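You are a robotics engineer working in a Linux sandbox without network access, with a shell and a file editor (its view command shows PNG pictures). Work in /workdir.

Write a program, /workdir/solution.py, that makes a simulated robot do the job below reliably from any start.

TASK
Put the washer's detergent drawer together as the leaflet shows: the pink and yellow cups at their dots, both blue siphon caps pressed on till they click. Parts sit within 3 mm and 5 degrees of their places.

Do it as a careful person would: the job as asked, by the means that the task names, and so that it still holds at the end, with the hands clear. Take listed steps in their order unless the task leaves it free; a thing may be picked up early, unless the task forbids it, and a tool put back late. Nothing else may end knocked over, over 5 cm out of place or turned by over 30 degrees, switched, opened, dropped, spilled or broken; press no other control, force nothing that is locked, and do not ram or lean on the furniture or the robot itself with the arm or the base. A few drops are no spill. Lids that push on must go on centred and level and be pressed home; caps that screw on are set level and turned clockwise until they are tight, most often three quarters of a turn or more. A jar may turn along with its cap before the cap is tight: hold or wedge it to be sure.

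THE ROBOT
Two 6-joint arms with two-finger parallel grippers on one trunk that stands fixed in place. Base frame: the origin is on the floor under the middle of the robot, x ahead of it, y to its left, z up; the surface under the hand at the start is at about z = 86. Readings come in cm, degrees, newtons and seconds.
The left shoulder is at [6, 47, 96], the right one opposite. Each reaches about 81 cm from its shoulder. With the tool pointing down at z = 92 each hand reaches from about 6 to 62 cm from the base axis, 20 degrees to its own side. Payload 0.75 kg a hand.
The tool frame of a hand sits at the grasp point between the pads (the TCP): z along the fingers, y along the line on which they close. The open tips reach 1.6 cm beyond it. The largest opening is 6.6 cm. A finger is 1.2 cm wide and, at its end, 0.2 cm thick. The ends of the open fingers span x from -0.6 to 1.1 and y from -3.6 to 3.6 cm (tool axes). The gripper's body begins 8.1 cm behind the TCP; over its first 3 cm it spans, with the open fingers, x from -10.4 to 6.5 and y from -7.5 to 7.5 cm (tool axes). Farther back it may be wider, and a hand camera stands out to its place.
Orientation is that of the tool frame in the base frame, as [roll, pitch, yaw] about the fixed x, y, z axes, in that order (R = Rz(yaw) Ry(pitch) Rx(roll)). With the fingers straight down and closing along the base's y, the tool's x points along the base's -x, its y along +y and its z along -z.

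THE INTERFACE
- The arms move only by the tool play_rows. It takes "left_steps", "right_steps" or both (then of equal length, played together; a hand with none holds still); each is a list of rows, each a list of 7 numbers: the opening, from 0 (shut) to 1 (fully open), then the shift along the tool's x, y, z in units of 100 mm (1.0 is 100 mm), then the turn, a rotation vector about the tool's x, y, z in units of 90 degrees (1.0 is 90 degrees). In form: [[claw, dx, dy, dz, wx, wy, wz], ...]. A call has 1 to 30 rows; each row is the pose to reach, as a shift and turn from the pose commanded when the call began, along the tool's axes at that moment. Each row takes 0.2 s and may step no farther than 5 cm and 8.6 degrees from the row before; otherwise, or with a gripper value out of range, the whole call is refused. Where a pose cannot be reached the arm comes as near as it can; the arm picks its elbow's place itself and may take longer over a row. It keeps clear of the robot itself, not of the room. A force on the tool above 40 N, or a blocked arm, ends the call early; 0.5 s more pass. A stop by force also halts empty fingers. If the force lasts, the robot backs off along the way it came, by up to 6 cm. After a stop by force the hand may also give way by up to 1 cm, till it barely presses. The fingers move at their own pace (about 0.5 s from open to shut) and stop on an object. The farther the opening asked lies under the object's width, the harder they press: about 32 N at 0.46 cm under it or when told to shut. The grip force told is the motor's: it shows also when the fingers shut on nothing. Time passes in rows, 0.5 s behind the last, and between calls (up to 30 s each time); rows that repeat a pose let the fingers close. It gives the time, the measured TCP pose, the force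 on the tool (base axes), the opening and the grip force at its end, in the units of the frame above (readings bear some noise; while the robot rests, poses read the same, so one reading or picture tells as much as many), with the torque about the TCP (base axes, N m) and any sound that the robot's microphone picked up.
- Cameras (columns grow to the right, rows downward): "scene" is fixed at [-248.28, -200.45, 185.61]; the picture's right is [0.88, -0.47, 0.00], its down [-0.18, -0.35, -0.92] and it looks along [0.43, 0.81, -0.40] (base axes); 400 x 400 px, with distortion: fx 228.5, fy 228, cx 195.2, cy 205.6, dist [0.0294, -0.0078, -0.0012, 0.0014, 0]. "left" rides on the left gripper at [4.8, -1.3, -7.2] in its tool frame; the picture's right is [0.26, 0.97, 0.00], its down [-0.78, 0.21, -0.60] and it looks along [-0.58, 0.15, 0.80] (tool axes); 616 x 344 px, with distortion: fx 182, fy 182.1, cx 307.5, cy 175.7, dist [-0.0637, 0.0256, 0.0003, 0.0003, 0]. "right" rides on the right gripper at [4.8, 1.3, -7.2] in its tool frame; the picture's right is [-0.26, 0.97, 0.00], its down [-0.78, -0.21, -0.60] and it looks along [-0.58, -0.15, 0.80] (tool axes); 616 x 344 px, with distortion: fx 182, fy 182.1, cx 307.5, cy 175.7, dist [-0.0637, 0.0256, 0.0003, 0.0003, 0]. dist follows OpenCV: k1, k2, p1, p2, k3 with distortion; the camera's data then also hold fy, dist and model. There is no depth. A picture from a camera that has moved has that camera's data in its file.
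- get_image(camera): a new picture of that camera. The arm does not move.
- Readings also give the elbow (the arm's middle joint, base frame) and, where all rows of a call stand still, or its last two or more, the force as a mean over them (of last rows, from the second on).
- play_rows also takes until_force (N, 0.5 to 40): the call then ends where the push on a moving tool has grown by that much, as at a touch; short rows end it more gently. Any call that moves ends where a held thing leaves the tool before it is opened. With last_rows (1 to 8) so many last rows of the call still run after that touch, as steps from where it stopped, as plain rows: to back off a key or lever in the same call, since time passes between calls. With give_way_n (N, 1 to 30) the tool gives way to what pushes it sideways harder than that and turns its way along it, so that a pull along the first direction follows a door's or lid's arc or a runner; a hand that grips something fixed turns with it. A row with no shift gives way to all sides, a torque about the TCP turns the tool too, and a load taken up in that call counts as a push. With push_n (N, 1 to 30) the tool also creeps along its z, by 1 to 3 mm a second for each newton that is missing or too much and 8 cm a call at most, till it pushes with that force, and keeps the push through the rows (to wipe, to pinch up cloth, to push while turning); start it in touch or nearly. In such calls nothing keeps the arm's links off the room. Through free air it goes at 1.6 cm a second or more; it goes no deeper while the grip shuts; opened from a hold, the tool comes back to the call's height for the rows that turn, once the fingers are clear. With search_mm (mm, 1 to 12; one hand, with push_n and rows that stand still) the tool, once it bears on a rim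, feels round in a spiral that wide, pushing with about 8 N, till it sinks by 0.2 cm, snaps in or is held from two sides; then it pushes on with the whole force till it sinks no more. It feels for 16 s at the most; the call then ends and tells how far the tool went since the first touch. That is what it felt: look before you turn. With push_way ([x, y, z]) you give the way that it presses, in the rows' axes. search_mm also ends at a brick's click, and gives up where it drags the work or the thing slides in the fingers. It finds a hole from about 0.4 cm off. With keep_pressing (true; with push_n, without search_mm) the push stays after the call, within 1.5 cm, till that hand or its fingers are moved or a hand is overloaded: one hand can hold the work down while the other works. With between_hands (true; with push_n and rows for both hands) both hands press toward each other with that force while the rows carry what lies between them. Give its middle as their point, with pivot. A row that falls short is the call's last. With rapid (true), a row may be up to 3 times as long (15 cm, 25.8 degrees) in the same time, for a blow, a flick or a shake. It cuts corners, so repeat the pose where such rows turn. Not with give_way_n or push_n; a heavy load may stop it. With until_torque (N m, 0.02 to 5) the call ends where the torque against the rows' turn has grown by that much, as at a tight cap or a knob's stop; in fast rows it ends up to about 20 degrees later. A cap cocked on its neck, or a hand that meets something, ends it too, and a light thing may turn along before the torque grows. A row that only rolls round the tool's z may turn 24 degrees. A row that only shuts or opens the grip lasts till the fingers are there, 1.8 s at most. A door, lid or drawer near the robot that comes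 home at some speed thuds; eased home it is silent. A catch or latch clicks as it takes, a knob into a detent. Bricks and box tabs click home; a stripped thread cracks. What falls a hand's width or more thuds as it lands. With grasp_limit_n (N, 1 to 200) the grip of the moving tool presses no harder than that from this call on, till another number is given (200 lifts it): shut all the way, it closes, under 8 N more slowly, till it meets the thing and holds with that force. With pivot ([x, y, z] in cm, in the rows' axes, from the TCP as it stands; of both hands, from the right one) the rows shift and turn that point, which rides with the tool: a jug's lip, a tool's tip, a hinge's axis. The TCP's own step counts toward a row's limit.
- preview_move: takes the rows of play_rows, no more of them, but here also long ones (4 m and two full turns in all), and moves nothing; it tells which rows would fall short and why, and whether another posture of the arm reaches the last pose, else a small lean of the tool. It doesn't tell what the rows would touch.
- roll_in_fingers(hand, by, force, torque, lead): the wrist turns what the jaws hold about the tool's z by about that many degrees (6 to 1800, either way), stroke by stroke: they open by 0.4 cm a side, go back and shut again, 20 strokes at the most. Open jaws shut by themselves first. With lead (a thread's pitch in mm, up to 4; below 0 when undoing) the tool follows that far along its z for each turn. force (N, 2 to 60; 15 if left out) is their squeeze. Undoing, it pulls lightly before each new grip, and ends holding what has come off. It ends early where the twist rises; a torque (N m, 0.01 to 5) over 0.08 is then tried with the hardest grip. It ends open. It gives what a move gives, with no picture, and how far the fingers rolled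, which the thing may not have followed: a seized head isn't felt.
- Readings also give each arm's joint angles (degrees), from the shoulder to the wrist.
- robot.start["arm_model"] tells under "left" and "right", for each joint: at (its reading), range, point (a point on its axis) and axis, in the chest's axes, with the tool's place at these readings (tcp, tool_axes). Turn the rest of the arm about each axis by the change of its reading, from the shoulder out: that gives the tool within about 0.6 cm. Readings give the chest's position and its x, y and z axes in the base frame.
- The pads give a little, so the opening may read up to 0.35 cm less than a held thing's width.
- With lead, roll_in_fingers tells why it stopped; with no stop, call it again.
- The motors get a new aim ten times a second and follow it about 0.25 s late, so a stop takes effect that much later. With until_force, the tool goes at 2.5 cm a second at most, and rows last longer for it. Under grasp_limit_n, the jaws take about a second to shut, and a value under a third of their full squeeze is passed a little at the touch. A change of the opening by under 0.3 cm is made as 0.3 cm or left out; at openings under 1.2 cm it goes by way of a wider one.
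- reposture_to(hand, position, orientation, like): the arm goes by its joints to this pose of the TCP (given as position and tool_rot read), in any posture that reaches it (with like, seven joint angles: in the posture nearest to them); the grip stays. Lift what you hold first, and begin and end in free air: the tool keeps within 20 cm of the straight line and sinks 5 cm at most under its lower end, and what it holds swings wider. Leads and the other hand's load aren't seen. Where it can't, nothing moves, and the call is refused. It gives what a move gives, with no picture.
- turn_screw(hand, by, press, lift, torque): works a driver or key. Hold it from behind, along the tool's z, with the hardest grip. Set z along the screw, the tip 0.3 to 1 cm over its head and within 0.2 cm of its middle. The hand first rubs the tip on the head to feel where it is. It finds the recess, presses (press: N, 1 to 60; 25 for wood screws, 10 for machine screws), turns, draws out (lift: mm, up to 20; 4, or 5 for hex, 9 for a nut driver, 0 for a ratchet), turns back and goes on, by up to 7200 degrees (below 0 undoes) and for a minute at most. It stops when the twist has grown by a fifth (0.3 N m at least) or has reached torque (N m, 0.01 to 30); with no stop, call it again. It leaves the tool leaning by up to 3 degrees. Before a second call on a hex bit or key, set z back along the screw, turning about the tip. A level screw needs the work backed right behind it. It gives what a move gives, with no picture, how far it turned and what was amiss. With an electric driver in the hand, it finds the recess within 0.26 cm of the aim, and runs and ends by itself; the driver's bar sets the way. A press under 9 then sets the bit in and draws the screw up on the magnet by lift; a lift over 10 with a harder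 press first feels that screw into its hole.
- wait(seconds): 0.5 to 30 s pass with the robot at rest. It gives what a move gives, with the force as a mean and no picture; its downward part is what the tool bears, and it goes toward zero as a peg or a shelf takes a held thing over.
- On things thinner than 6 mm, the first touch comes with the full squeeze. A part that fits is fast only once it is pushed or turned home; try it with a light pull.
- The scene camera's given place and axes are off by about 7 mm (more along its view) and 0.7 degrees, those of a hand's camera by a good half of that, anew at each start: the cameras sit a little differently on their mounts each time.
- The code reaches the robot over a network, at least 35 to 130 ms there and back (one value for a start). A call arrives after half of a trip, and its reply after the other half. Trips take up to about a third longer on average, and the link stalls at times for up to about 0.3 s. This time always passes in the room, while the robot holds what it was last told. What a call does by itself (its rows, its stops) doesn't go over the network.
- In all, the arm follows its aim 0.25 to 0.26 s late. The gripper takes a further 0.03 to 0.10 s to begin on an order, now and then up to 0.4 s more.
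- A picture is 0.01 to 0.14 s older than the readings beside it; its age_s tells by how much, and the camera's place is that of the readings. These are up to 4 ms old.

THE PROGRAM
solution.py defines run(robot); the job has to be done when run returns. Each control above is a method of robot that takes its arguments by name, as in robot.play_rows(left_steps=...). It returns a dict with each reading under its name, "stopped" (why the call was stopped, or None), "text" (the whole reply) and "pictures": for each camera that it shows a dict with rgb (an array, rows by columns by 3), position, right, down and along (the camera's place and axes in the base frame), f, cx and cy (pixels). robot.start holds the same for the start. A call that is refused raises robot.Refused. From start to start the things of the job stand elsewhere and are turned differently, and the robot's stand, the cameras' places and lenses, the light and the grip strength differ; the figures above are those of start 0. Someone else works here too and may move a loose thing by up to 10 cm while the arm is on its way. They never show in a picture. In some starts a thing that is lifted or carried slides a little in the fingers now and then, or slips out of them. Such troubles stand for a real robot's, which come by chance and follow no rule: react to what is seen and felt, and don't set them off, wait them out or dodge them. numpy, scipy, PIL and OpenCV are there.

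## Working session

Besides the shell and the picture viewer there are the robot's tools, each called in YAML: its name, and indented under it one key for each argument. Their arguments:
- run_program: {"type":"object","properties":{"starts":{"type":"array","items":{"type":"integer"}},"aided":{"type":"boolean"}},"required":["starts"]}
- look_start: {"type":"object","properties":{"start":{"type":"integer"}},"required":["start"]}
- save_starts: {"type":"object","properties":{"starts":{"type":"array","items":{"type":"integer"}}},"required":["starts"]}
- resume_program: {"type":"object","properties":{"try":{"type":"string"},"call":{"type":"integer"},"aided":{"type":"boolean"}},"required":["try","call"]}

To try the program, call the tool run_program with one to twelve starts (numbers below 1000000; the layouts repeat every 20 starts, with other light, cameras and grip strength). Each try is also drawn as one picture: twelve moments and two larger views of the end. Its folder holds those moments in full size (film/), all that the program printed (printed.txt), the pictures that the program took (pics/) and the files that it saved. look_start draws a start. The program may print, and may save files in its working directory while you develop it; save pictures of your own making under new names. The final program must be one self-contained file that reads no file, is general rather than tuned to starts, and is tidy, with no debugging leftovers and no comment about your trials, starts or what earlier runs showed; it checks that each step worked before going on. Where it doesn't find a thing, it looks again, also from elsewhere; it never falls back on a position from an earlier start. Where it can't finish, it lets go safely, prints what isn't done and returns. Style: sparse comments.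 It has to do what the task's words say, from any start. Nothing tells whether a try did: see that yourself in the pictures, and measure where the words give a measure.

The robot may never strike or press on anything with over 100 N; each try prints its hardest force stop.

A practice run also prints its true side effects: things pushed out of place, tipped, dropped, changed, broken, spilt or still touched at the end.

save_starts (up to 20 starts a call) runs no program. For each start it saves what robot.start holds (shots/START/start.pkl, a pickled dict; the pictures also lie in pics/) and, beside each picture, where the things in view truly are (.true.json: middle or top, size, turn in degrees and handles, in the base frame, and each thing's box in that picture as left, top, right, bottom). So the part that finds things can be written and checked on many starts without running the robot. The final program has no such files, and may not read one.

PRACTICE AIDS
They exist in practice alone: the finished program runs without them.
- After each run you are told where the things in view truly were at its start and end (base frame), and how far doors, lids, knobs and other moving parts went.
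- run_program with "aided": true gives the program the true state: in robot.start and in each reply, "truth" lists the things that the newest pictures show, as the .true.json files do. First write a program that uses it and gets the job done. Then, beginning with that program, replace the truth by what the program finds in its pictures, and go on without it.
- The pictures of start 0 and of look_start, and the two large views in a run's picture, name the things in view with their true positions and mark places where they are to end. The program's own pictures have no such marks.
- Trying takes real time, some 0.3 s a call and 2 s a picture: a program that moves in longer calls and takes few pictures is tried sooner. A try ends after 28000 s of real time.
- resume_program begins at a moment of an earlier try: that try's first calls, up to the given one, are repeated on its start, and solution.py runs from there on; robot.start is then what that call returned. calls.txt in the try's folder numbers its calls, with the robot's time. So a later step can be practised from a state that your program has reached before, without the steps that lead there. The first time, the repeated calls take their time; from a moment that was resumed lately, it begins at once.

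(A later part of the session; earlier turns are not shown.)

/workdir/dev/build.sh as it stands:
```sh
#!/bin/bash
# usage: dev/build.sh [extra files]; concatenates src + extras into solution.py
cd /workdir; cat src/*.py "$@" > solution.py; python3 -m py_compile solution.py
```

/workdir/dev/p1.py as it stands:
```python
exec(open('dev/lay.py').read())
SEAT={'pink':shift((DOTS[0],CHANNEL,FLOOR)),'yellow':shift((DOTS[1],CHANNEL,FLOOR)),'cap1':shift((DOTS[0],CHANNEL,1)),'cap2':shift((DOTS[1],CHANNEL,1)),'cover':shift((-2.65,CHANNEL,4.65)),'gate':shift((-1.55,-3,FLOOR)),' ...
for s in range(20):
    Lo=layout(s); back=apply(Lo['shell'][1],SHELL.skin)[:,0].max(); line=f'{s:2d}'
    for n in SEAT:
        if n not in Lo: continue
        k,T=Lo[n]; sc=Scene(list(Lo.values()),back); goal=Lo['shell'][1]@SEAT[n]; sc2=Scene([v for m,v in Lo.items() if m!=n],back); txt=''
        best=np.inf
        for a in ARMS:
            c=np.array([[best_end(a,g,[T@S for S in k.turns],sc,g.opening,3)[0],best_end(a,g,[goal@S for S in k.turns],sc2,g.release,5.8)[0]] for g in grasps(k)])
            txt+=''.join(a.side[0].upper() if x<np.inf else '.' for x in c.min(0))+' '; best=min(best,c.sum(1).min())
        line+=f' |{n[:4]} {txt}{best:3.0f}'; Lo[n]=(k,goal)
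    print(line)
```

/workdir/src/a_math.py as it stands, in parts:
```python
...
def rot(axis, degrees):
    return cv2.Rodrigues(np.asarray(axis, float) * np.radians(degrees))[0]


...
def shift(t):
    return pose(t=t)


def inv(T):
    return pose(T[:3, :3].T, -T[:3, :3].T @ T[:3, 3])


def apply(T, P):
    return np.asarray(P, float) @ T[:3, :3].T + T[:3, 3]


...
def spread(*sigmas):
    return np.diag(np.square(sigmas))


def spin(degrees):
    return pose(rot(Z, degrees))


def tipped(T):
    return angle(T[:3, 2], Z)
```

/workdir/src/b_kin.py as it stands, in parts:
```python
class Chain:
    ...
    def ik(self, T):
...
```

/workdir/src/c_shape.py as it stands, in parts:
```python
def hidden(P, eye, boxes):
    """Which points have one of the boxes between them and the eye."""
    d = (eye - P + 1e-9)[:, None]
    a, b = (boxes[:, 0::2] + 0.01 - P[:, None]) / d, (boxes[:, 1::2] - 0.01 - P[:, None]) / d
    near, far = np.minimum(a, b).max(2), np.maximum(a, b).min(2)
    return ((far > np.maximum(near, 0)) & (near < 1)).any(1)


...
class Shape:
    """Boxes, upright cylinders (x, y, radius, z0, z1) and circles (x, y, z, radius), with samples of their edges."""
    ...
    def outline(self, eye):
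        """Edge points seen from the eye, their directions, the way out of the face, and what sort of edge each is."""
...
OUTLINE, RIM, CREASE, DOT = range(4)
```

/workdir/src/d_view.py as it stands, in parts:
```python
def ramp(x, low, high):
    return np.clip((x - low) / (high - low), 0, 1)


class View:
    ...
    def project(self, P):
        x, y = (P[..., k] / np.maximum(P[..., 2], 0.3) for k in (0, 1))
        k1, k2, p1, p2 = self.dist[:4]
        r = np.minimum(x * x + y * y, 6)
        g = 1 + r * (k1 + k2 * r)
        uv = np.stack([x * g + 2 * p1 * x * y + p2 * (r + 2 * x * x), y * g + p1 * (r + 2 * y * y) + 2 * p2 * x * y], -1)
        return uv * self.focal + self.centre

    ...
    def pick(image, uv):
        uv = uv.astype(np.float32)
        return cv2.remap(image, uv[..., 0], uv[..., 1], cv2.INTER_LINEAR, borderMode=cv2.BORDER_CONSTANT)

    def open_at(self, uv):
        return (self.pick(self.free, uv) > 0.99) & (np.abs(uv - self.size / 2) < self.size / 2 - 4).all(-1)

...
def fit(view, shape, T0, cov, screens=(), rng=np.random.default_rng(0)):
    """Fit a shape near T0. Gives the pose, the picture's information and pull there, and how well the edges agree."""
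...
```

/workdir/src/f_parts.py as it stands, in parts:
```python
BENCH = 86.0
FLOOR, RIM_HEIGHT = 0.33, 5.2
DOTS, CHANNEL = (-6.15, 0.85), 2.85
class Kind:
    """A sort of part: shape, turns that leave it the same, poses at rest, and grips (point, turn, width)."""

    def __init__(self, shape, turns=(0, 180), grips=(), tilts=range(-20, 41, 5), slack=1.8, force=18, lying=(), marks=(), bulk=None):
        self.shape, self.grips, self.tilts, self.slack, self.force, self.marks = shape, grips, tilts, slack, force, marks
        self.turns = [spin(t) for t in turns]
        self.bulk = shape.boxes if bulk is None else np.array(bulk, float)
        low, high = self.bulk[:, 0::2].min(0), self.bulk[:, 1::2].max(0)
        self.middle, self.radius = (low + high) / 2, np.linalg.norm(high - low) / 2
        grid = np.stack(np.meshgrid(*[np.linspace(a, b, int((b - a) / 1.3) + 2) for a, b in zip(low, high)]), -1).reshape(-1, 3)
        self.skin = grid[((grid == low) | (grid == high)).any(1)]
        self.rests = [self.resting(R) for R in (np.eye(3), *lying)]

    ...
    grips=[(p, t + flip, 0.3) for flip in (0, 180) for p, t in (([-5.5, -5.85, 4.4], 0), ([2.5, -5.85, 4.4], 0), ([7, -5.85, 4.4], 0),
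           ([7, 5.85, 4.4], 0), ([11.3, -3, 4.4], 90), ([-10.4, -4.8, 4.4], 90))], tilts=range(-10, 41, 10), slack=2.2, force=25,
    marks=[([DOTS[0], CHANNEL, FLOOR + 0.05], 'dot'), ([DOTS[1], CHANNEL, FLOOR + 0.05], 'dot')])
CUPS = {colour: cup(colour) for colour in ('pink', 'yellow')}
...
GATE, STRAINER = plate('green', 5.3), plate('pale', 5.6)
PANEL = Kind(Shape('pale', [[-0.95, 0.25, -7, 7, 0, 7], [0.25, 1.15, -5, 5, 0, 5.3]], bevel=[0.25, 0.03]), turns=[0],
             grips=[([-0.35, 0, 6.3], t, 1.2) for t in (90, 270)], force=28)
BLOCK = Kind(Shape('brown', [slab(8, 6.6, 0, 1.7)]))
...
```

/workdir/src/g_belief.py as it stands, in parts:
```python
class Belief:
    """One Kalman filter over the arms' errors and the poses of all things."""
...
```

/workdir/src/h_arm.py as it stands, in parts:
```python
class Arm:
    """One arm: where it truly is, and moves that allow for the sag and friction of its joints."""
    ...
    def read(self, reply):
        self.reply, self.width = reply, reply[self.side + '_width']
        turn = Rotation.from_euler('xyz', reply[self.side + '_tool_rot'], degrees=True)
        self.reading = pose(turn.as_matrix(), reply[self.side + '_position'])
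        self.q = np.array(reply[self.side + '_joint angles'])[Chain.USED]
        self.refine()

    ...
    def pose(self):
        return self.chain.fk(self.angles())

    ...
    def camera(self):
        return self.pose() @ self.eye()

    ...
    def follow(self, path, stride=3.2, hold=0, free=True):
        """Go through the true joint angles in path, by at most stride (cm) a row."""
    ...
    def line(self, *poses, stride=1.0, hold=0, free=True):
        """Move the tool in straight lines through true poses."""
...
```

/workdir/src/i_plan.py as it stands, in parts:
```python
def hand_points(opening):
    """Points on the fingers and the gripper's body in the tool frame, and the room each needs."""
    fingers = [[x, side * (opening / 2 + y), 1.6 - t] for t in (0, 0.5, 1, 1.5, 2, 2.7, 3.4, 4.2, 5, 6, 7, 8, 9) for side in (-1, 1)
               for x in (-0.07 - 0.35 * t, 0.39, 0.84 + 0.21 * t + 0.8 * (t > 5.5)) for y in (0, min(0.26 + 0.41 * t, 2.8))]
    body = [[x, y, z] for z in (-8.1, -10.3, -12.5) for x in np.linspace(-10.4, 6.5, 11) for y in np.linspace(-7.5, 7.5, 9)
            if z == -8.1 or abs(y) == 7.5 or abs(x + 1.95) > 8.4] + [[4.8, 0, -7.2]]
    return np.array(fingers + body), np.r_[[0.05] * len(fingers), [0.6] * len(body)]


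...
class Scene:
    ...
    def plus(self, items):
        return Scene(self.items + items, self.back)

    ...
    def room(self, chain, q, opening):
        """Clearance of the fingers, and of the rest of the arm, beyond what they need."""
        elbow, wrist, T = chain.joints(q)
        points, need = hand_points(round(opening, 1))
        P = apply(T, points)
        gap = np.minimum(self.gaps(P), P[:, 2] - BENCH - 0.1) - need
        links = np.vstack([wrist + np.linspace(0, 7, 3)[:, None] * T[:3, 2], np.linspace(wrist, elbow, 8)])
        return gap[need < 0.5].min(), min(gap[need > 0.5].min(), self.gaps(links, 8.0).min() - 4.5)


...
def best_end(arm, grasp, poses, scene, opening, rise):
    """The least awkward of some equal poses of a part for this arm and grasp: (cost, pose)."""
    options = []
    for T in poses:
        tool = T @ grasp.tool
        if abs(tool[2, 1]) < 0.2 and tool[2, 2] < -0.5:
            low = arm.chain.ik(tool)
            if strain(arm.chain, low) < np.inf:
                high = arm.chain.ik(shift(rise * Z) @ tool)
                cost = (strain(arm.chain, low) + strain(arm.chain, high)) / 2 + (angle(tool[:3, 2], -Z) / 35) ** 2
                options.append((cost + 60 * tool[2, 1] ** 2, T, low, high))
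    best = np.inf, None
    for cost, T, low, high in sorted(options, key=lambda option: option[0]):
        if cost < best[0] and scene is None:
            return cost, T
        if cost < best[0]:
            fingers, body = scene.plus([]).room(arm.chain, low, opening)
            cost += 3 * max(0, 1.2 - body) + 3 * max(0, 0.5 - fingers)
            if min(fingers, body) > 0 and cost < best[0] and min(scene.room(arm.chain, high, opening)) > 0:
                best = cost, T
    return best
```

View /workdir/dev/v.png

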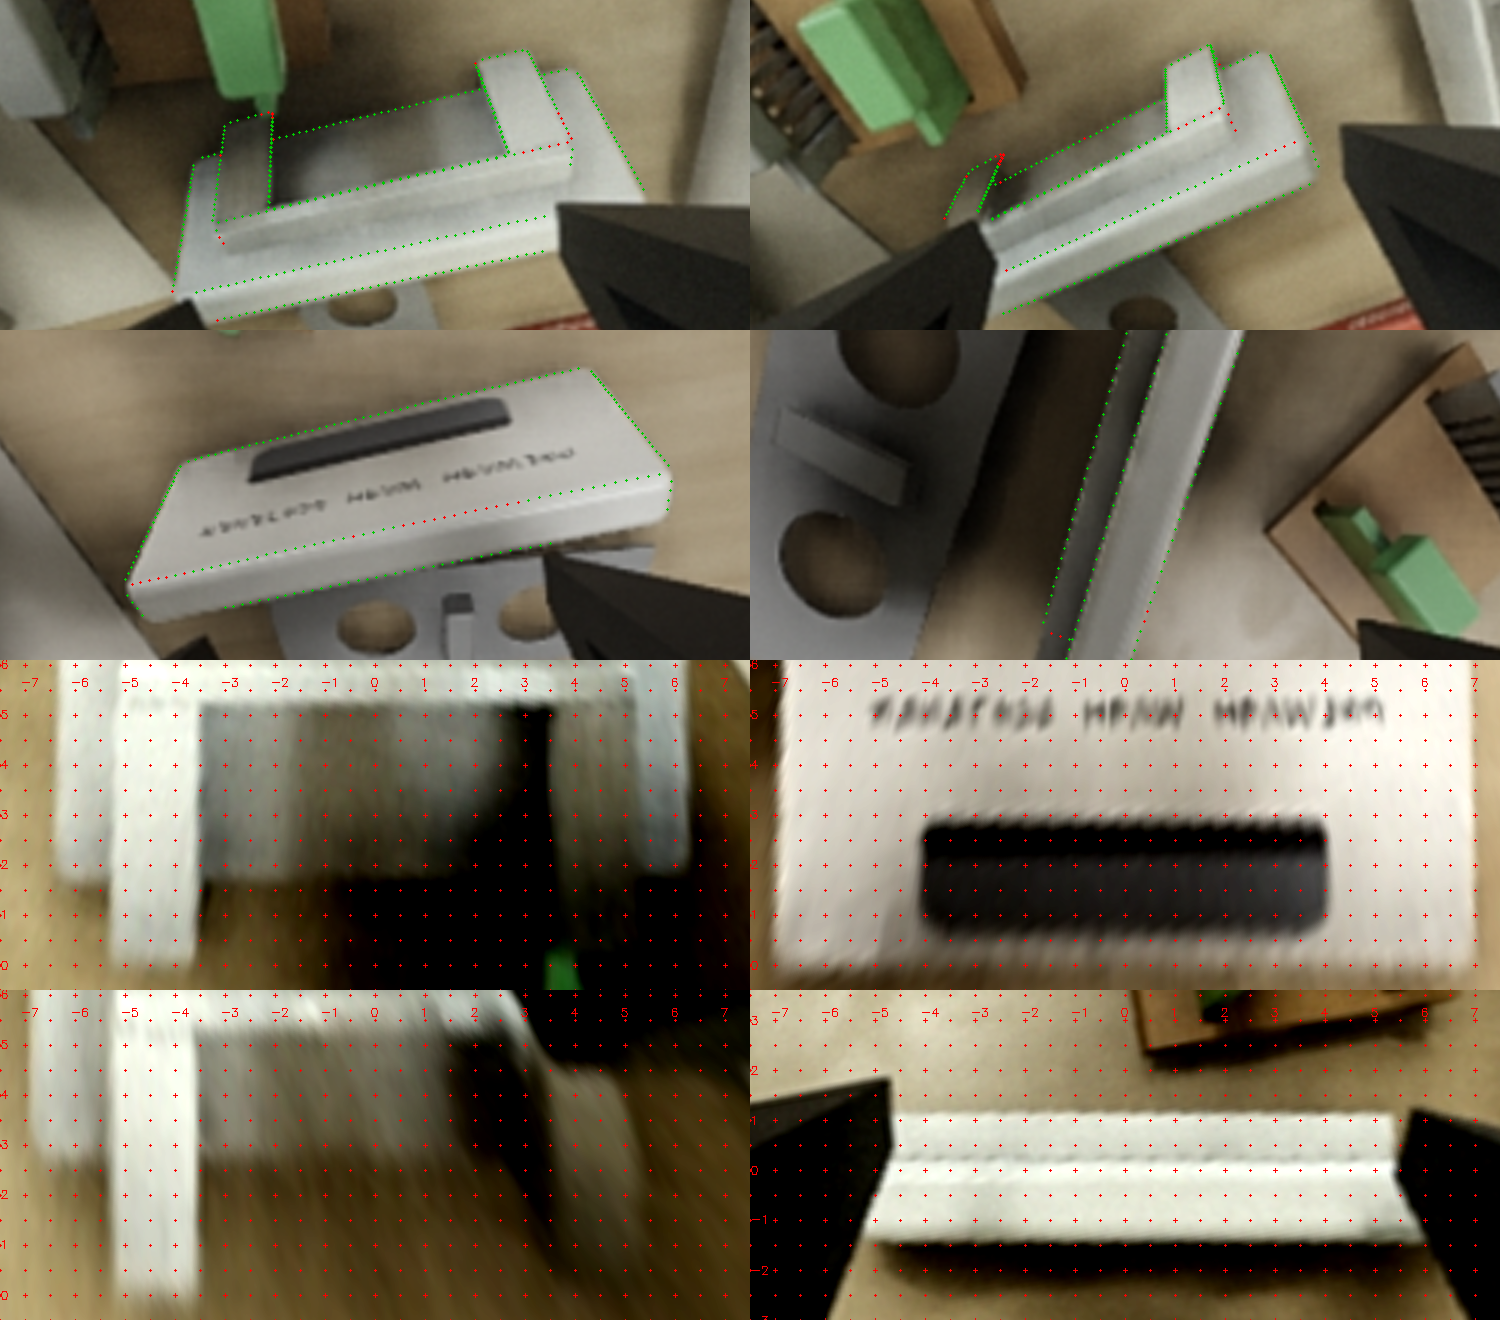

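```bash
cd /workdir && python3 - <<'E'
s=open('src/f_parts.py').read()
s=s.replace("""PANEL = Kind(Shape('pale', [[-0.95, 0.25, -7, 7, 0, 7], [0.25, 1.15, -5, 5, 0, 5.3]], bevel=[0.25, 0.03]), turns=[0],
             grips=[([-0.35, 0, 6.3], t, 1.2) for t in (90, 270)], force=28)""",
"""PANEL = Kind(Shape('pale', [[-1.17, 0.25, -7, 7, 0, 7], [0.25, 1.15, -5.28, 5.28, 5.2, 5.45], [0.25, 1.15, 3.55, 5.28, 0, 5.2],
                            [0.25, 1.15, -5.28, -3.55, 0, 5.2], [-1.21, -1.17, -4, 4, 0.7, 2.8]], bevel=[0.22, 0.02, 0.02, 0.02, 0]),
             turns=[0], grips=[([-0.45, 0, 6.4], t, 1.4) for t in (90, 270)], force=28)""")
s=s.replace("        self.rests = [","""        self.core = np.vstack([np.stack(np.meshgrid(*[a + (b - a) * (np.arange(n) + 0.5) / n for a, b in box for n in [int((b - a) / 0.6) + 1]]),
                                        -1).reshape(-1, 3) for box in shape.boxes.reshape(-1, 3, 2)])
        self.rests = [""")
s=s.replace(", marks=(), bulk=None",", bulk=None").replace("self.force, self.marks = shape, grips, tilts, slack, force, marks","self.force = shape, grips, tilts, slack, force")
s=s.replace(""" force=25,
    marks=[([DOTS[0], CHANNEL, FLOOR + 0.05], 'dot'), ([DOTS[1], CHANNEL, FLOOR + 0.05], 'dot')])"""," force=25)")
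open('src/f_parts.py','w').write(s)
s=open('src/i_plan.py').read()
a=s.index('    body = [[x, y, z]'); b=s.index('    return np.array(fingers')
s=s[:a]+"""    body = [[x, y, z] for x0, x1, half, z0, z1 in ((-2.6, 2.4, 7.6, -10.1, -7.6), (-10.8, -3, 3, -13.7, -9.7), (3, 6.6, 2, -9.2, -7.1))
            for x in np.linspace(x0, x1, int((x1 - x0) / 1.5) + 2) for y in np.linspace(-half, half, int(half / 0.75) + 2) for z in (z0, z1)]
"""+s[b:]
s=s.replace("np.linspace(0, 7, 3)[:, None] * T[:3, 2]","np.linspace(0, 8, 4)[:, None] * T[:3, 2]").replace("scene.plus([]).room","scene.room")
open('src/i_plan.py','w').write(s)
E
cat > src/j_find.py <<'E'


def agreement(kind, found, screens):
    """How well a fit explains the picture, from 0 to 1: edges met in the worst direction, times the colour's fill."""
    T, _, _, share, seen = found
    view = seen.view
    power = seen.weight[:, None] * seen.J[:, :3] ** 2
    slack = 0.03 * power.sum()
    worst = ((seen.met @ power + slack * share) / (power.sum(0) + slack)).min()
    C = apply(T, kind.core)
    uv = view.project(C)[None]
    shown = view.open_at(uv)[0]
    for S, boxes in screens:
        shown[shown] &= ~hidden(apply(inv(S), C[shown]), inv(S)[:3, 3], boxes)
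    fill = view.pick(view.tone[kind.shape.colour], uv)[0][shown].mean() if shown.any() else 0.5
    return (share + worst) / 2 * (0.4 + 0.6 * ramp(fill, 0.1, 0.7))


def edge_maps(view, tone):
    """Edge strength in eight directions, where the given colour is near."""
    scale = 1 / (8 * (view.smooth.mean(2, keepdims=True) + 25))
    gx, gy = [cv2.Sobel(view.smooth, cv2.CV_32F, *order) * scale for order in ((1, 0), (0, 1))]
    near, maps = 0.15 + 0.85 * cv2.dilate(tone, np.ones((3, 3))), []
    gx, gy = [2 * g - g.mean(2, keepdims=True) * 1.42 for g in (gx, gy)]
    whole = (gx ** 2 + gy ** 2).sum(2)
    for a in np.arange(8) * np.pi / 8:
        power = ((np.cos(a) * gx + np.sin(a) * gy) ** 2).sum(2)
        maps.append((power / (whole + 1e-9)) ** 5 * power / (power + 0.03 ** 2) * near)
    return np.array(maps, np.float32)


def candidates(view, camera, kind, area, screens, count):
    """Poses on the bench, within area, where the picture could show the kind, best first."""
    to_camera, unexplained = inv(camera), view.free.copy()
    for S, boxes in screens:
        for box in boxes.reshape(-1, 3, 2):
            corners = apply(S, np.stack(np.meshgrid(*box), -1).reshape(-1, 3))
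            if corners[:, 2].min() > 1:
                cv2.fillConvexPoly(unexplained, cv2.convexHull(view.project(corners).round().astype(np.int32)), 0)
    tone = view.tone[kind.shape.colour] * unexplained
    maps, step, found = edge_maps(view, tone), np.clip(kind.radius / 7, 0.35, 1.8), []
    wide = lru_cache(None)(lambda r: np.array([cv2.GaussianBlur(cv2.dilate(m, np.ones((2 * r + 1,) * 2)), (0, 0), 0.6 * r) for m in maps]))
    cells = np.mgrid[area[0]:area[1]:step, area[2]:area[3]:step, 0:1].reshape(3, -1).T
    for rest in kind.rests:
        C = apply(to_camera, cells + apply(rest, kind.middle))
        uv = view.project(C).round().astype(int)
        inside = (C[:, 2] > 3) & (uv >= 0).all(1) & (uv < view.size).all(1)
        spots = cells[inside][cv2.dilate(tone, np.ones((5, 5)))[uv[inside, 1], uv[inside, 0]] > 0.5]
        upright = tipped(rest) < 1
        period = 360 / len(kind.turns) if upright else 360
        tiles = np.floor(spots[:, :2] / max(8, kind.radius * 1.3)) @ [1000, 1]
        for tile in np.unique(tiles):
            group = spots[tiles == tile]
            middle = group.mean(0)
            distance = np.linalg.norm(camera[:3, 3] - middle - BENCH * Z)
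            field = wide(int(np.clip(0.5 * step * view.focal[0] / distance + 0.5, 1, 6)))
            for yaw in np.arange(0, period, min(20, np.degrees(step / kind.radius))):
                T = shift(middle) @ spin(yaw) @ rest
                P, along, _, sort, _ = kind.shape.outline(apply(inv(T), camera[:3, 3]))
                take = np.flatnonzero(sort != CREASE)
                take = take[np.linspace(0, len(take) - 1, 70).astype(int)]
                C = apply(to_camera @ T, P[take])
                tangent = view.project(apply(to_camera @ T, P[take] + 0.05 * along[take])) - view.project(C)
                way = np.round(np.arctan2(tangent[:, 0], -tangent[:, 1]) * 8 / np.pi).astype(int) % 8
                u, v = np.moveaxis(view.project(C + ((group - middle) @ camera[:3, :3])[:, None]).round().astype(int), 2, 0)
                shown = (u >= 0) & (u < view.size[0]) & (v >= 0) & (v < view.size[1])
                u, v = u * shown, v * shown
                weight = shown * unexplained[v, u] * np.linalg.norm(tangent, axis=1)
                score = (field[way, v, u] * weight).sum(1) / (0.75 * weight.sum(1) + 0.25 * np.linalg.norm(tangent, axis=1).sum())
                found += [(score[k], shift(group[k] - middle) @ T) for k in np.argsort(-score)[:2]]
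    chosen = []
    for _, T in sorted(found, key=lambda item: -item[0]):
        if len(chosen) < count and all(apart(kind, T, other) > 2.5 * step for other in chosen):
            chosen.append(T)
    return chosen


def apart(kind, A, B):
    """How far two poses of a kind differ at its corners, at most."""
    corners = kind.skin[[0, -1]]
    return min(np.linalg.norm(apply(A @ turn, corners) - apply(B, corners), axis=1).max() for turn in kind.turns)


def detect(view, camera, kind, area, screens, hints=(), count=8):
    """The pose on the bench that fits the picture best: (agreement, pose)."""
    best, step = (0, None), np.clip(kind.radius / 7, 0.5, 1.5)
    for T in [*hints, *candidates(view, camera, kind, area, screens, count)]:
        R = block_diag(T[:3, :3], T[:3, :3])
        cov = R.T @ spread(step, step, 0.4, 1.5, 1.5, np.degrees(step / kind.radius)) @ R
        found = fit(view, kind.shape, inv(camera) @ T, cov, screens)
        if found:
            whole = len(kind.shape.outline(inv(found[0])[:3, 3])[0])
            score = agreement(kind, found, screens) * min(1, 0.45 + found[4].count / whole)
            if score > best[0]:
                best = score, camera @ found[0]
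    return best
E
cat > dev/e4.py <<'E'

import pickle
def run(robot):
    B=Belief(); L,R=[Arm(robot,s,B) for s in ('left','right')]; log=[]
    def tool(p,yaw=0,tilt=0): return pose(rot(Z,yaw)@rot(Y,180-tilt),p)
    for a in (L,R):
        p=a.pose()[:3,3].copy(); p[2]=118; a.line(pose(a.pose()[:3,:3],p),stride=3)
    for k,(x,t) in enumerate(((30,3),(38,5))):
        for a,y in ((L,18),(R,-14)):
            a.follow([a.chain.ik(tool([x,y,119 if k==0 else 116],0,t))],hold=1); log.append((f'{a.side}{k}',robot.get_image(camera=a.side),a.reply))
    pickle.dump(log,open('log.pkl','wb'))
E
dev/build.sh dev/e4.py; python3 dev/p1.py
```

```text
 0 |pink LL ..   1 |yell LL ..   1 |cap1 LL .. inf |cap2 LL R. inf |cove .L R. inf |gate LL R.   4 |stra .L R. inf |pane .L R. inf
 1 |pink LL ..   1 |yell LL ..   1 |cap1 LL .. inf |cap2 LL R. inf |cove LL ..   4 |gate LL R.   0 |stra LL R.   1 |pane LL R.   3
 2 |pink LL ..   2 |yell LL ..   3 |cap1 LL .. inf |cap2 LL .. inf |cove .L R. inf |gate .L R. inf |stra .L R. inf |pane .L R. inf
 3 |pink LL ..   1 |yell LL ..   1 |cap1 LL R. inf |cap2 LL R. inf |cove .L R. inf |gate LL R.   5 |stra .L R. inf |pane LL R.   4
 4 |pink LL ..   3 |yell L. .. inf |cap1 LL .. inf |cap2 LL R.   4 |cove .L .. inf |gate .L R. inf |stra .. R. inf |pane .L R. inf
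 5 |pink LL ..   1 |yell LL ..   1 |cap1 LL R.   0 |cap2 LL .. inf |cove .L .. inf |gate LL R.   1 |stra LL RR   3 |pane LL R. inf
 6 |pink LL ..   1 |yell LL ..   3 |cap1 .L R. inf |cap2 LL R. inf |cove .L R. inf |gate .L R. inf |stra .. RR   4 |pane .L R. inf
 7 |pink .L .. inf |yell LL ..   1 |cap1 LL RR inf |cap2 LL RR inf |cove .L R. inf |gate LL R.   6 |stra .L R. inf |pane L. RR   2
 8 |pink LL ..   1 |yell LL ..   2 |cap1 LL R. inf |cap2 LL R. inf |cove .L R. inf |gate .L R. inf |stra .L RR   3 |pane LL R. inf
 9 |pink LL ..   1 |yell LL ..   2 |cap1 LL R. inf |cap2 .L R. inf |cove .L R. inf |gate .L R. inf |stra .L RR   4 |pane .L R. inf
10 |pink LL ..   1 |yell LL ..   1 |cap1 LL R. inf |cap2 .L .. inf |cove .L .. inf |gate .L R. inf |stra .L R. inf |pane LL R. inf
11 |pink LL ..   1 |yell LL ..   1 |cap1 LL R. inf |cap2 LL .. inf |cove .L R. inf |gate LL R.   1 |stra LL R.   5 |pane LL R. inf
12 |pink LL ..   1 |yell LL ..   2 |cap1 LL .. inf |cap2 LL R. inf |cove .L R. inf |gate .L R. inf |stra .L R. inf |pane .L R. inf
13 |pink LL ..   2 |yell LL ..   2 |cap1 LL R. inf |cap2 LL R. inf |cove .L R. inf |gate .L R. inf |stra .L RR   3 |pane .L R. inf
14 |pink LL ..   2 |yell L. .. inf |cap1 LL R. inf |cap2 .L R. inf |cove .L R. inf |gate .L R. inf |stra .. RR   4 |pane .L R. inf
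15 |pink LL ..   1 |yell LL ..   1 |cap1 LL R.   0 |cap2 LL R. inf |cove .L .. inf |gate LL R.   5 |stra .L R. inf |pane LL R.   5
16 |pink LL ..   1 |yell LL ..   1 |cap1 LL R.   0 |cap2 .L .. inf |cove .L R. inf |gate .L R. inf |stra .L R. inf |pane LL R. inf
17 |pink LL ..   1 |yell LL ..   2 |cap1 LL R. inf |cap2 LL R. inf |cove .L .. inf |gate .L R. inf |stra .L RR   5 |pane LL R. inf
18 |pink LL ..   1 |yell LL ..   2 |cap1 LL R.   0 |cap2 LL .. inf |cove .L .. inf |gate LL R.   2 |stra .L R. inf |pane LL R. inf
19 |pink LL ..   1 |yell LL ..   3 |cap1 LL .. inf |cap2 LL .. inf |cove .L .. inf |gate LL R.   4 |stra .L R. inf |pane LL .. inf
```

run_program:
  starts: [0,1,2,4,7,15,16,19]

```text
start 0: the program crashed; ended at 2 s after 2 calls; force stops 0; side effects: none; picture: runs/010_start0/film.png
truly, at the start (base frame, cm): detergent drawer shell middle [48.5, 22.6, 88.6], turned 88.0 degrees; softener cup middle [34.9, 24.5, 87.7], turned 176.0 degrees; bleach cup middle [33.2, 16.6, 87.7], turned -88.0 degrees; liquid gate middle [36.2, -11.6, 89.4], turned -114.0 degrees; strainer plate middle [34.4, -15.8, 89.4], turned -114.0 degrees; cup cover middle [52.3, -8.6, 87.2], turned -95.0 degrees; front panel middle [44.2, -10.3, 89.5], turned 2.0 degrees; siphon cap middle [32.1, 9.7, 86.9], turned -28.0 degrees; siphon cap middle [36.7, -0.5, 86.9], turned -27.0 degrees; drying block middle [35.3, -13.7, 86.8], turned -114.0 degrees; bath thermometer middle [60.0, 30.6, 86.8], turned -90.0 degrees; battery tester middle [62.0, -1.0, 87.9], turned -90.0 degrees; denture middle [63.8, 12.2, 86.7], turned -75.0 degrees; detergent drawer leaflet middle [43.4, -43.7, 99.3], turned -90.0 degrees; top middle right bench drawer middle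 [49.0, 8.4, 71.1], slid to 0.0 (shut 0.0, open 36.8); brush head middle [73.8, 20.0, 107.5], turned to -0.0 degrees (shut 0.0, open 360.0)
truly, at the end (base frame, cm): detergent drawer shell middle [48.5, 22.6, 88.6], turned 88.0 degrees; softener cup middle [34.9, 24.5, 87.7], turned 176.0 degrees; bleach cup middle [33.2, 16.6, 87.7], turned -88.0 degrees; liquid gate middle [36.2, -11.6, 89.4], turned -114.0 degrees; strainer plate middle [34.4, -15.8, 89.4], turned -114.0 degrees; cup cover middle [52.3, -8.6, 87.2], turned -95.0 degrees; front panel middle [44.2, -10.3, 89.5], turned 2.0 degrees; siphon cap middle [32.1, 9.7, 86.9], turned -28.0 degrees; siphon cap middle [36.7, -0.5, 86.9], turned -27.0 degrees; drying block middle [35.3, -13.7, 86.8], turned -114.0 degrees; battery tester middle [62.0, -1.0, 87.9], turned -90.0 degrees; detergent drawer leaflet middle [43.4, -43.7, 99.3], turned -90.0 degrees; bath thermometer middle [60.0, 30.6, 86.8], turned -90.0 degrees; top middle right bench drawer middle [49.0, 8.4, 71.1], slid to 0.0 (shut 0.0, open 36.8)
truly, parts that move: top middle right bench drawer slides from 0 (shut) to 368 (open) mm: 0 at the start, 0 to 0 on the way, 0 at the end; brush head turns from 0 (shut) to 360 (open) degrees: -0 at the start, -0 to -0 on the way, -0 at the end
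Traceback (most recent call last):
  File "solution.py", line 827, in run
    p=a.pose()[:3,3].copy(); p[2]=118; a.line(pose(a.pose()[:3,:3],p),stride=3)
                                       ~~~~~~^^^^^^^^^^^^^^^^^^^^^^^^^^^^^^^^^^
  File "solution.py", line 616, in line
    raise Trouble('a pose is out of reach')
<run_path>.Trouble: a pose is out of reach

start 1: the program crashed; ended at 2 s after 2 calls; force stops 0; side effects: none; picture: runs/010_start1/film.png
truly, at the start (base frame, cm): detergent drawer shell middle [42.5, 22.5, 88.6], turned -95.0 degrees; softener cup middle [40.3, 40.2, 87.7], turned -72.0 degrees; bleach cup middle [28.8, 28.1, 87.7], turned -85.0 degrees; liquid gate middle [32.0, 2.3, 89.4], turned -91.0 degrees; strainer plate middle [31.9, -2.3, 89.4], turned -91.0 degrees; cup cover middle [45.2, 0.8, 87.2], turned -95.0 degrees; front panel middle [38.3, -3.4, 89.5], turned 0.0 degrees; siphon cap middle [26.4, 14.9, 86.9], turned -122.0 degrees; siphon cap middle [24.1, 7.1, 86.9], turned -16.0 degrees; drying block middle [32.0, 0.0, 86.8], turned -91.0 degrees; bath thermometer middle [55.0, 40.6, 86.8], turned -90.0 degrees; brush head middle [68.8, 30.0, 107.5], turned to -0.0 degrees (shut 0.0, open 360.0); water jug middle [58.6, 55.2, 94.0], turned -150.0 degrees; detergent drawer leaflet middle [39.1, -34.0, 99.3], turned -91.0 degrees; battery tester middle [57.0, 9.0, 87.9], turned -90.0 degrees; rinse cup middle [69.0, 41.5, 91.0], turned -90.0 degrees
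truly, at the end (base frame, cm): detergent drawer shell middle [42.5, 22.5, 88.6], turned -95.0 degrees; softener cup middle [40.3, 40.2, 87.7], turned -72.0 degrees; bleach cup middle [28.8, 28.1, 87.7], turned -85.0 degrees; liquid gate middle [32.0, 2.3, 89.4], turned -91.0 degrees; strainer plate middle [31.9, -2.3, 89.4], turned -91.0 degrees; cup cover middle [45.2, 0.8, 87.2], turned -95.0 degrees; front panel middle [38.3, -3.4, 89.5], turned 0.0 degrees; siphon cap middle [26.4, 14.9, 86.9], turned -122.0 degrees; siphon cap middle [24.1, 7.1, 86.9], turned -16.0 degrees; drying block middle [32.0, 0.0, 86.8], turned -91.0 degrees; brush head middle [68.8, 30.0, 107.5], turned to -0.0 degrees (shut 0.0, open 360.0); bath thermometer middle [55.0, 40.6, 86.8], turned -90.0 degrees; detergent drawer leaflet middle [39.1, -34.0, 99.3], turned -91.0 degrees; battery tester middle [57.0, 9.0, 87.9], turned -90.0 degrees; water jug middle [58.6, 55.2, 94.0], turned -150.0 degrees; wet hairbrush middle [56.0, -20.1, 87.6], turned -84.0 degrees
truly, parts that move: brush head turns from 0 (shut) to 360 (open) degrees: -0 at the start, -0 to -0 on the way, -0 at the end
Traceback (most recent call last):
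  File "solution.py", line 827, in run
    p=a.pose()[:3,3].copy(); p[2]=118; a.line(pose(a.pose()[:3,:3],p),stride=3)
                                       ~~~~~~^^^^^^^^^^^^^^^^^^^^^^^^^^^^^^^^^^
  File "solution.py", line 616, in line
    raise Trouble('a pose is out of reach')
<run_path>.Trouble: a pose is out of reach

start 2: the program ran to its end; ended at 14 s after 12 calls; force stops 0; side effects: none; picture: runs/010_start2/film.png
truly, at the start (base frame, cm): detergent drawer shell middle [52.3, 13.3, 88.6], turned -91.0 degrees; softener cup middle [39.0, 27.0, 87.7], turned 128.0 degrees; bleach cup middle [39.0, 10.5, 87.7], turned -90.0 degrees; liquid gate middle [39.2, -9.7, 89.4], turned -85.0 degrees; strainer plate middle [39.6, -14.2, 89.4], turned -85.0 degrees; front panel middle [48.4, -11.1, 89.5], turned -8.0 degrees; siphon cap middle [35.5, 1.9, 86.9], turned -120.0 degrees; siphon cap middle [40.7, 1.0, 86.9], turned -128.0 degrees; detergent drawer leaflet middle [48.4, -43.7, 99.3], turned -90.0 degrees; drying block middle [39.4, -12.0, 86.8], turned -85.0 degrees; bath thermometer middle [65.0, 30.6, 86.8], turned -90.0 degrees
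truly, at the end (base frame, cm): detergent drawer shell middle [52.3, 13.3, 88.6], turned -91.0 degrees; softener cup middle [39.0, 27.0, 87.7], turned 128.0 degrees; bleach cup middle [39.0, 10.5, 87.7], turned -90.0 degrees; liquid gate middle [39.2, -9.7, 89.4], turned -85.0 degrees; strainer plate middle [39.6, -14.2, 89.4], turned -85.0 degrees; cup cover middle [56.6, -8.8, 87.2], turned -89.0 degrees; front panel middle [48.4, -11.1, 89.5], turned -8.0 degrees; siphon cap middle [35.5, 1.9, 86.9], turned -120.0 degrees; siphon cap middle [40.7, 1.0, 86.9], turned -128.0 degrees; drying block middle [39.4, -12.0, 86.8], turned -85.0 degrees; detergent drawer leaflet middle [48.4, -43.7, 99.3], turned -90.0 degrees; bath thermometer middle [65.0, 30.6, 86.8], turned -90.0 degrees; battery tester middle [67.0, -1.0, 87.9], turned -90.0 degrees; denture middle [68.8, 12.2, 86.7], turned -75.0 degrees; wet hairbrush middle [66.0, -30.1, 87.6], turned -84.0 degrees

start 4: the program ran to its end; ended at 10 s after 12 calls; force stops 0; side effects: none; picture: runs/010_start4/film.png
truly, at the start (base frame, cm): detergent drawer shell middle [53.8, 10.1, 88.6], turned -97.0 degrees; softener cup middle [38.2, 27.3, 87.7], turned -115.0 degrees; bleach cup middle [40.6, 15.7, 87.7], turned -108.0 degrees; liquid gate middle [45.0, -10.2, 89.4], turned -94.0 degrees; strainer plate middle [44.7, -14.8, 89.4], turned -94.0 degrees; cup cover middle [58.9, -13.4, 87.2], turned -175.0 degrees; front panel middle [43.7, -4.9, 89.5], turned -88.0 degrees; siphon cap middle [40.0, 8.6, 86.9], turned -72.0 degrees; siphon cap middle [39.9, 0.5, 87.8], turned -109.0 degrees; drying block middle [44.9, -12.5, 86.8], turned -94.0 degrees; detergent drawer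 leaflet middle [48.9, -41.7, 99.3], turned -91.0 degrees; bath thermometer middle [65.0, 30.6, 86.8], turned -90.0 degrees; denture middle [68.8, 12.2, 86.7], turned -75.0 degrees; top middle right bench drawer middle [54.0, 8.4, 71.1], slid to 0.0 (shut 0.0, open 36.8); battery tester middle [67.0, -1.0, 87.9], turned -90.0 degrees
truly, at the end (base frame, cm): detergent drawer shell middle [53.8, 10.1, 88.6], turned -97.0 degrees; softener cup middle [38.2, 27.3, 87.7], turned -115.0 degrees; bleach cup middle [40.6, 15.7, 87.7], turned -108.0 degrees; liquid gate middle [45.0, -10.2, 89.4], turned -94.0 degrees; strainer plate middle [44.7, -14.8, 89.4], turned -94.0 degrees; cup cover middle [58.9, -13.4, 87.2], turned -175.0 degrees; front panel middle [43.7, -4.9, 89.5], turned -88.0 degrees; siphon cap middle [40.0, 8.6, 86.9], turned -72.0 degrees; siphon cap middle [39.9, 0.5, 87.8], turned -109.0 degrees; drying block middle [44.9, -12.5, 86.8], turned -94.0 degrees; detergent drawer leaflet middle [48.9, -41.7, 99.3], turned -91.0 degrees; bath thermometer middle [65.0, 30.6, 86.8], turned -90.0 degrees; denture middle [68.8, 12.2, 86.7], turned -75.0 degrees; battery tester middle [67.0, -1.0, 87.9], turned -90.0 degrees; wet hairbrush middle [66.0, -30.1, 87.6], turned -84.0 degrees
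truly, parts that move: top middle right bench drawer slides from 0 (shut) to 368 (open) mm: 0 at the start, 0 to 0 on the way, 0 at the end

start 7: the program ran to its end; ended at 11 s after 12 calls; force stops 0; side effects: none; picture: runs/010_start7/film.png
truly, at the start (base frame, cm): detergent drawer shell middle [44.0, 8.2, 88.6], turned 90.0 degrees; softener cup middle [43.3, 24.1, 87.7], turned -81.0 degrees; bleach cup middle [30.9, 8.8, 87.7], turned -106.0 degrees; liquid gate middle [29.0, -9.9, 89.4], turned -91.0 degrees; strainer plate middle [28.9, -14.5, 89.4], turned -91.0 degrees; cup cover middle [45.7, -17.5, 87.2], turned -90.0 degrees; front panel middle [38.5, -13.8, 89.5], turned 9.0 degrees; siphon cap middle [33.3, -1.6, 86.9], turned -61.0 degrees; siphon cap middle [27.2, -1.4, 86.9], turned 44.0 degrees; drying block middle [28.9, -12.2, 86.8], turned -91.0 degrees; battery tester middle [57.0, -6.0, 87.9], turned -90.0 degrees; bath thermometer middle [55.0, 25.6, 86.8], turned -90.0 degrees; denture middle [58.8, 7.2, 86.7], turned -75.0 degrees; detergent drawer leaflet middle [37.9, -48.3, 99.3], turned -89.0 degrees; top middle right bench drawer middle [44.0, 3.4, 71.1], slid to 0.0 (shut 0.0, open 36.8); brush head middle [68.8, 15.0, 107.5], turned to -0.0 degrees (shut 0.0, open 360.0)
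truly, at the end (base frame, cm): detergent drawer shell middle [44.0, 8.2, 88.6], turned 90.0 degrees; softener cup middle [43.3, 24.1, 87.7], turned -81.0 degrees; bleach cup middle [30.9, 8.8, 87.7], turned -106.0 degrees; liquid gate middle [29.0, -9.9, 89.4], turned -91.0 degrees; strainer plate middle [28.9, -14.5, 89.4], turned -91.0 degrees; cup cover middle [45.7, -17.5, 87.2], turned -90.0 degrees; front panel middle [38.5, -13.8, 89.5], turned 9.0 degrees; siphon cap middle [33.3, -1.6, 86.9], turned -61.0 degrees; siphon cap middle [27.2, -1.4, 86.9], turned 44.0 degrees; drying block middle [28.9, -12.2, 86.8], turned -91.0 degrees; brush head middle [68.8, 15.0, 107.5], turned to -0.0 degrees (shut 0.0, open 360.0); thermometer button middle [55.0, 21.2, 87.9], slid to -0.0 (shut 0.0, open 0.4); bath thermometer middle [55.0, 25.6, 86.8], turned -90.0 degrees; battery tester middle [57.0, -6.0, 87.9], turned -90.0 degrees; denture middle [58.8, 7.2, 86.7], turned -75.0 degrees; water jug middle [58.6, 40.2, 94.0], turned -150.0 degrees
truly, parts that move: top middle right bench drawer slides from 0 (shut) to 368 (open) mm: 0 at the start, 0 to 0 on the way, 0 at the end; brush head turns from 0 (shut) to 360 (open) degrees: -0 at the start, -0 to -0 on the way, -0 at the end; thermometer button slides from 0 (shut) to 4 (open) mm: -0 at the start, -0 to -0 on the way, -0 at the end

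start 15: the program ran to its end; ended at 11 s after 12 calls; force stops 0; side effects: none; picture: runs/010_start15/film.png
truly, at the start (base frame, cm): detergent drawer shell middle [41.7, 14.0, 88.6], turned -86.0 degrees; softener cup middle [34.8, 31.1, 87.7], turned -52.0 degrees; bleach cup middle [29.8, 20.1, 87.7], turned -152.0 degrees; liquid gate middle [33.1, -11.1, 89.4], turned -102.0 degrees; strainer plate middle [32.2, -15.6, 89.4], turned -102.0 degrees; cup cover middle [52.0, -12.1, 87.2], turned -176.0 degrees; front panel middle [39.7, -9.3, 89.5], turned 178.0 degrees; siphon cap middle [29.0, 14.0, 87.8], turned -85.0 degrees; siphon cap middle [27.5, -0.1, 86.9], turned 113.0 degrees; drying block middle [32.7, -13.3, 86.8], turned -102.0 degrees; detergent drawer leaflet middle [36.0, -41.3, 99.3], turned -89.0 degrees; battery tester middle [57.0, -1.0, 87.9], turned -90.0 degrees; thermometer button middle [55.0, 26.2, 87.9], slid to -0.0 (shut 0.0, open 0.4); denture middle [58.8, 12.2, 86.7], turned -75.0 degrees; bath thermometer middle [55.0, 30.6, 86.8], turned -90.0 degrees; wet hairbrush middle [56.0, -30.1, 87.6], turned -84.0 degrees
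truly, at the end (base frame, cm): detergent drawer shell middle [41.7, 14.0, 88.6], turned -86.0 degrees; softener cup middle [34.8, 31.1, 87.7], turned -52.0 degrees; bleach cup middle [29.8, 20.1, 87.7], turned -152.0 degrees; liquid gate middle [33.1, -11.1, 89.4], turned -102.0 degrees; strainer plate middle [32.2, -15.6, 89.4], turned -102.0 degrees; cup cover middle [52.0, -12.1, 87.2], turned -176.0 degrees; front panel middle [39.7, -9.3, 89.5], turned 178.0 degrees; siphon cap middle [29.0, 14.0, 87.8], turned -85.0 degrees; siphon cap middle [27.5, -0.1, 86.9], turned 113.0 degrees; drying block middle [32.7, -13.3, 86.8], turned -102.0 degrees; brush head middle [68.8, 20.0, 107.5], turned to -0.0 degrees (shut 0.0, open 360.0); thermometer button middle [55.0, 26.2, 87.9], slid to -0.0 (shut 0.0, open 0.4); detergent drawer leaflet middle [36.0, -41.3, 99.3], turned -89.0 degrees; bath thermometer middle [55.0, 30.6, 86.8], turned -90.0 degrees; battery tester middle [57.0, -1.0, 87.9], turned -90.0 degrees; denture middle [58.8, 12.2, 86.7], turned -75.0 degrees
truly, parts that move: thermometer button slides from 0 (shut) to 4 (open) mm: -0 at the start, -0 to -0 on the way, -0 at the end; brush head turns from 0 (shut) to 360 (open) degrees: -0 at the start, -0 to -0 on the way, -0 at the end

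start 16: the program ran to its end; ended at 11 s after 12 calls; force stops 0; side effects: none; picture: runs/010_start16/film.png
truly, at the start (base frame, cm): detergent drawer shell middle [42.8, 16.8, 88.6], turned -94.0 degrees; softener cup middle [30.7, 29.0, 87.7], turned -120.0 degrees; bleach cup middle [30.5, 13.6, 87.7], turned -90.0 degrees; liquid gate middle [32.0, -12.8, 89.4], turned -90.0 degrees; strainer plate middle [32.1, -17.4, 89.4], turned -90.0 degrees; cup cover middle [45.9, -11.4, 87.2], turned -92.0 degrees; front panel middle [39.1, -11.8, 89.5], turned 5.0 degrees; siphon cap middle [27.2, 3.0, 87.8], turned -98.0 degrees; siphon cap middle [32.8, -4.3, 86.9], turned -139.0 degrees; drying block middle [32.0, -15.1, 86.8], turned -90.0 degrees; bath thermometer middle [55.0, 30.6, 86.8], turned -90.0 degrees; denture middle [58.8, 12.2, 86.7], turned -75.0 degrees; brush head middle [68.8, 20.0, 107.5], turned to -0.0 degrees (shut 0.0, open 360.0); water jug middle [58.6, 45.2, 94.0], turned -150.0 degrees; detergent drawer leaflet middle [38.4, -43.7, 99.3], turned -90.0 degrees; electric toothbrush middle [70.0, 20.0, 97.2], turned -90.0 degrees
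truly, at the end (base frame, cm): detergent drawer shell middle [42.8, 16.8, 88.6], turned -94.0 degrees; softener cup middle [30.7, 29.0, 87.7], turned -120.0 degrees; bleach cup middle [30.5, 13.6, 87.7], turned -90.0 degrees; liquid gate middle [32.0, -12.8, 89.4], turned -90.0 degrees; strainer plate middle [32.1, -17.4, 89.4], turned -90.0 degrees; cup cover middle [45.9, -11.4, 87.2], turned -92.0 degrees; front panel middle [39.1, -11.8, 89.5], turned 5.0 degrees; siphon cap middle [27.2, 3.0, 87.8], turned -98.0 degrees; siphon cap middle [32.8, -4.3, 86.9], turned -139.0 degrees; drying block middle [32.0, -15.1, 86.8], turned -90.0 degrees; brush head middle [68.8, 20.0, 107.5], turned to -0.0 degrees (shut 0.0, open 360.0); thermometer button middle [55.0, 26.2, 87.9], slid to -0.0 (shut 0.0, open 0.4); bath thermometer middle [55.0, 30.6, 86.8], turned -90.0 degrees; denture middle [58.8, 12.2, 86.7], turned -75.0 degrees; detergent drawer leaflet middle [38.4, -43.7, 99.3], turned -90.0 degrees; battery tester middle [57.0, -1.0, 87.9], turned -90.0 degrees
truly, parts that move: brush head turns from 0 (shut) to 360 (open) degrees: -0 at the start, -0 to -0 on the way, -0 at the end; thermometer button slides from 0 (shut) to 4 (open) mm: -0 at the start, -0 to -0 on the way, -0 at the end

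start 19: the program crashed; ended at 2 s after 2 calls; force stops 0; side effects: none; picture: runs/010_start19/film.png
truly, at the start (base frame, cm): detergent drawer shell middle [54.0, 16.7, 88.6], turned -83.0 degrees; softener cup middle [41.3, 30.2, 87.7], turned -102.0 degrees; bleach cup middle [38.7, 20.8, 87.7], turned -73.0 degrees; liquid gate middle [38.5, -5.1, 89.4], turned -88.0 degrees; strainer plate middle [38.6, -9.7, 89.4], turned -88.0 degrees; cup cover middle [61.5, -6.1, 87.2], turned -178.0 degrees; front panel middle [47.1, -4.1, 89.5], turned -2.0 degrees; siphon cap middle [38.0, 6.4, 86.9], turned 131.0 degrees; siphon cap middle [37.8, 12.0, 86.9], turned -125.0 degrees; drying block middle [38.5, -7.4, 86.8], turned -88.0 degrees; detergent drawer leaflet middle [47.2, -37.1, 99.3], turned -90.0 degrees; bath thermometer middle [65.0, 35.6, 86.8], turned -90.0 degrees; denture middle [68.8, 17.2, 86.7], turned -75.0 degrees; top middle right bench drawer middle [54.0, 13.4, 71.1], slid to 0.0 (shut 0.0, open 36.8); battery tester middle [67.0, 4.0, 87.9], turned -90.0 degrees; brush head middle [78.8, 25.0, 107.5], turned to -0.0 degrees (shut 0.0, open 360.0)
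truly, at the end (base frame, cm): detergent drawer shell middle [54.0, 16.7, 88.6], turned -83.0 degrees; softener cup middle [41.3, 30.2, 87.7], turned -102.0 degrees; bleach cup middle [38.7, 20.8, 87.7], turned -73.0 degrees; liquid gate middle [38.5, -5.1, 89.4], turned -88.0 degrees; strainer plate middle [38.6, -9.7, 89.4], turned -88.0 degrees; cup cover middle [61.5, -6.1, 87.2], turned -178.0 degrees; front panel middle [47.1, -4.1, 89.5], turned -2.0 degrees; siphon cap middle [38.0, 6.4, 86.9], turned 131.0 degrees; siphon cap middle [37.8, 12.0, 86.9], turned -125.0 degrees; drying block middle [38.5, -7.4, 86.8], turned -88.0 degrees; detergent drawer leaflet middle [47.2, -37.1, 99.3], turned -90.0 degrees; bath thermometer middle [65.0, 35.6, 86.8], turned -90.0 degrees
truly, parts that move: top middle right bench drawer slides from 0 (shut) to 368 (open) mm: 0 at the start, 0 to 0 on the way, 0 at the end; brush head turns from 0 (shut) to 360 (open) degrees: -0 at the start, -0 to -0 on the way, -0 at the end
Traceback (most recent call last):
  File "solution.py", line 827, in run
    p=a.pose()[:3,3].copy(); p[2]=118; a.line(pose(a.pose()[:3,:3],p),stride=3)
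                                       ~~~~~~^^^^^^^^^^^^^^^^^^^^^^^^^^^^^^^^^^
  File "solution.py", line 616, in line
    raise Trouble('a pose is out of reach')
<run_path>.Trouble: a pose is out of reach
```

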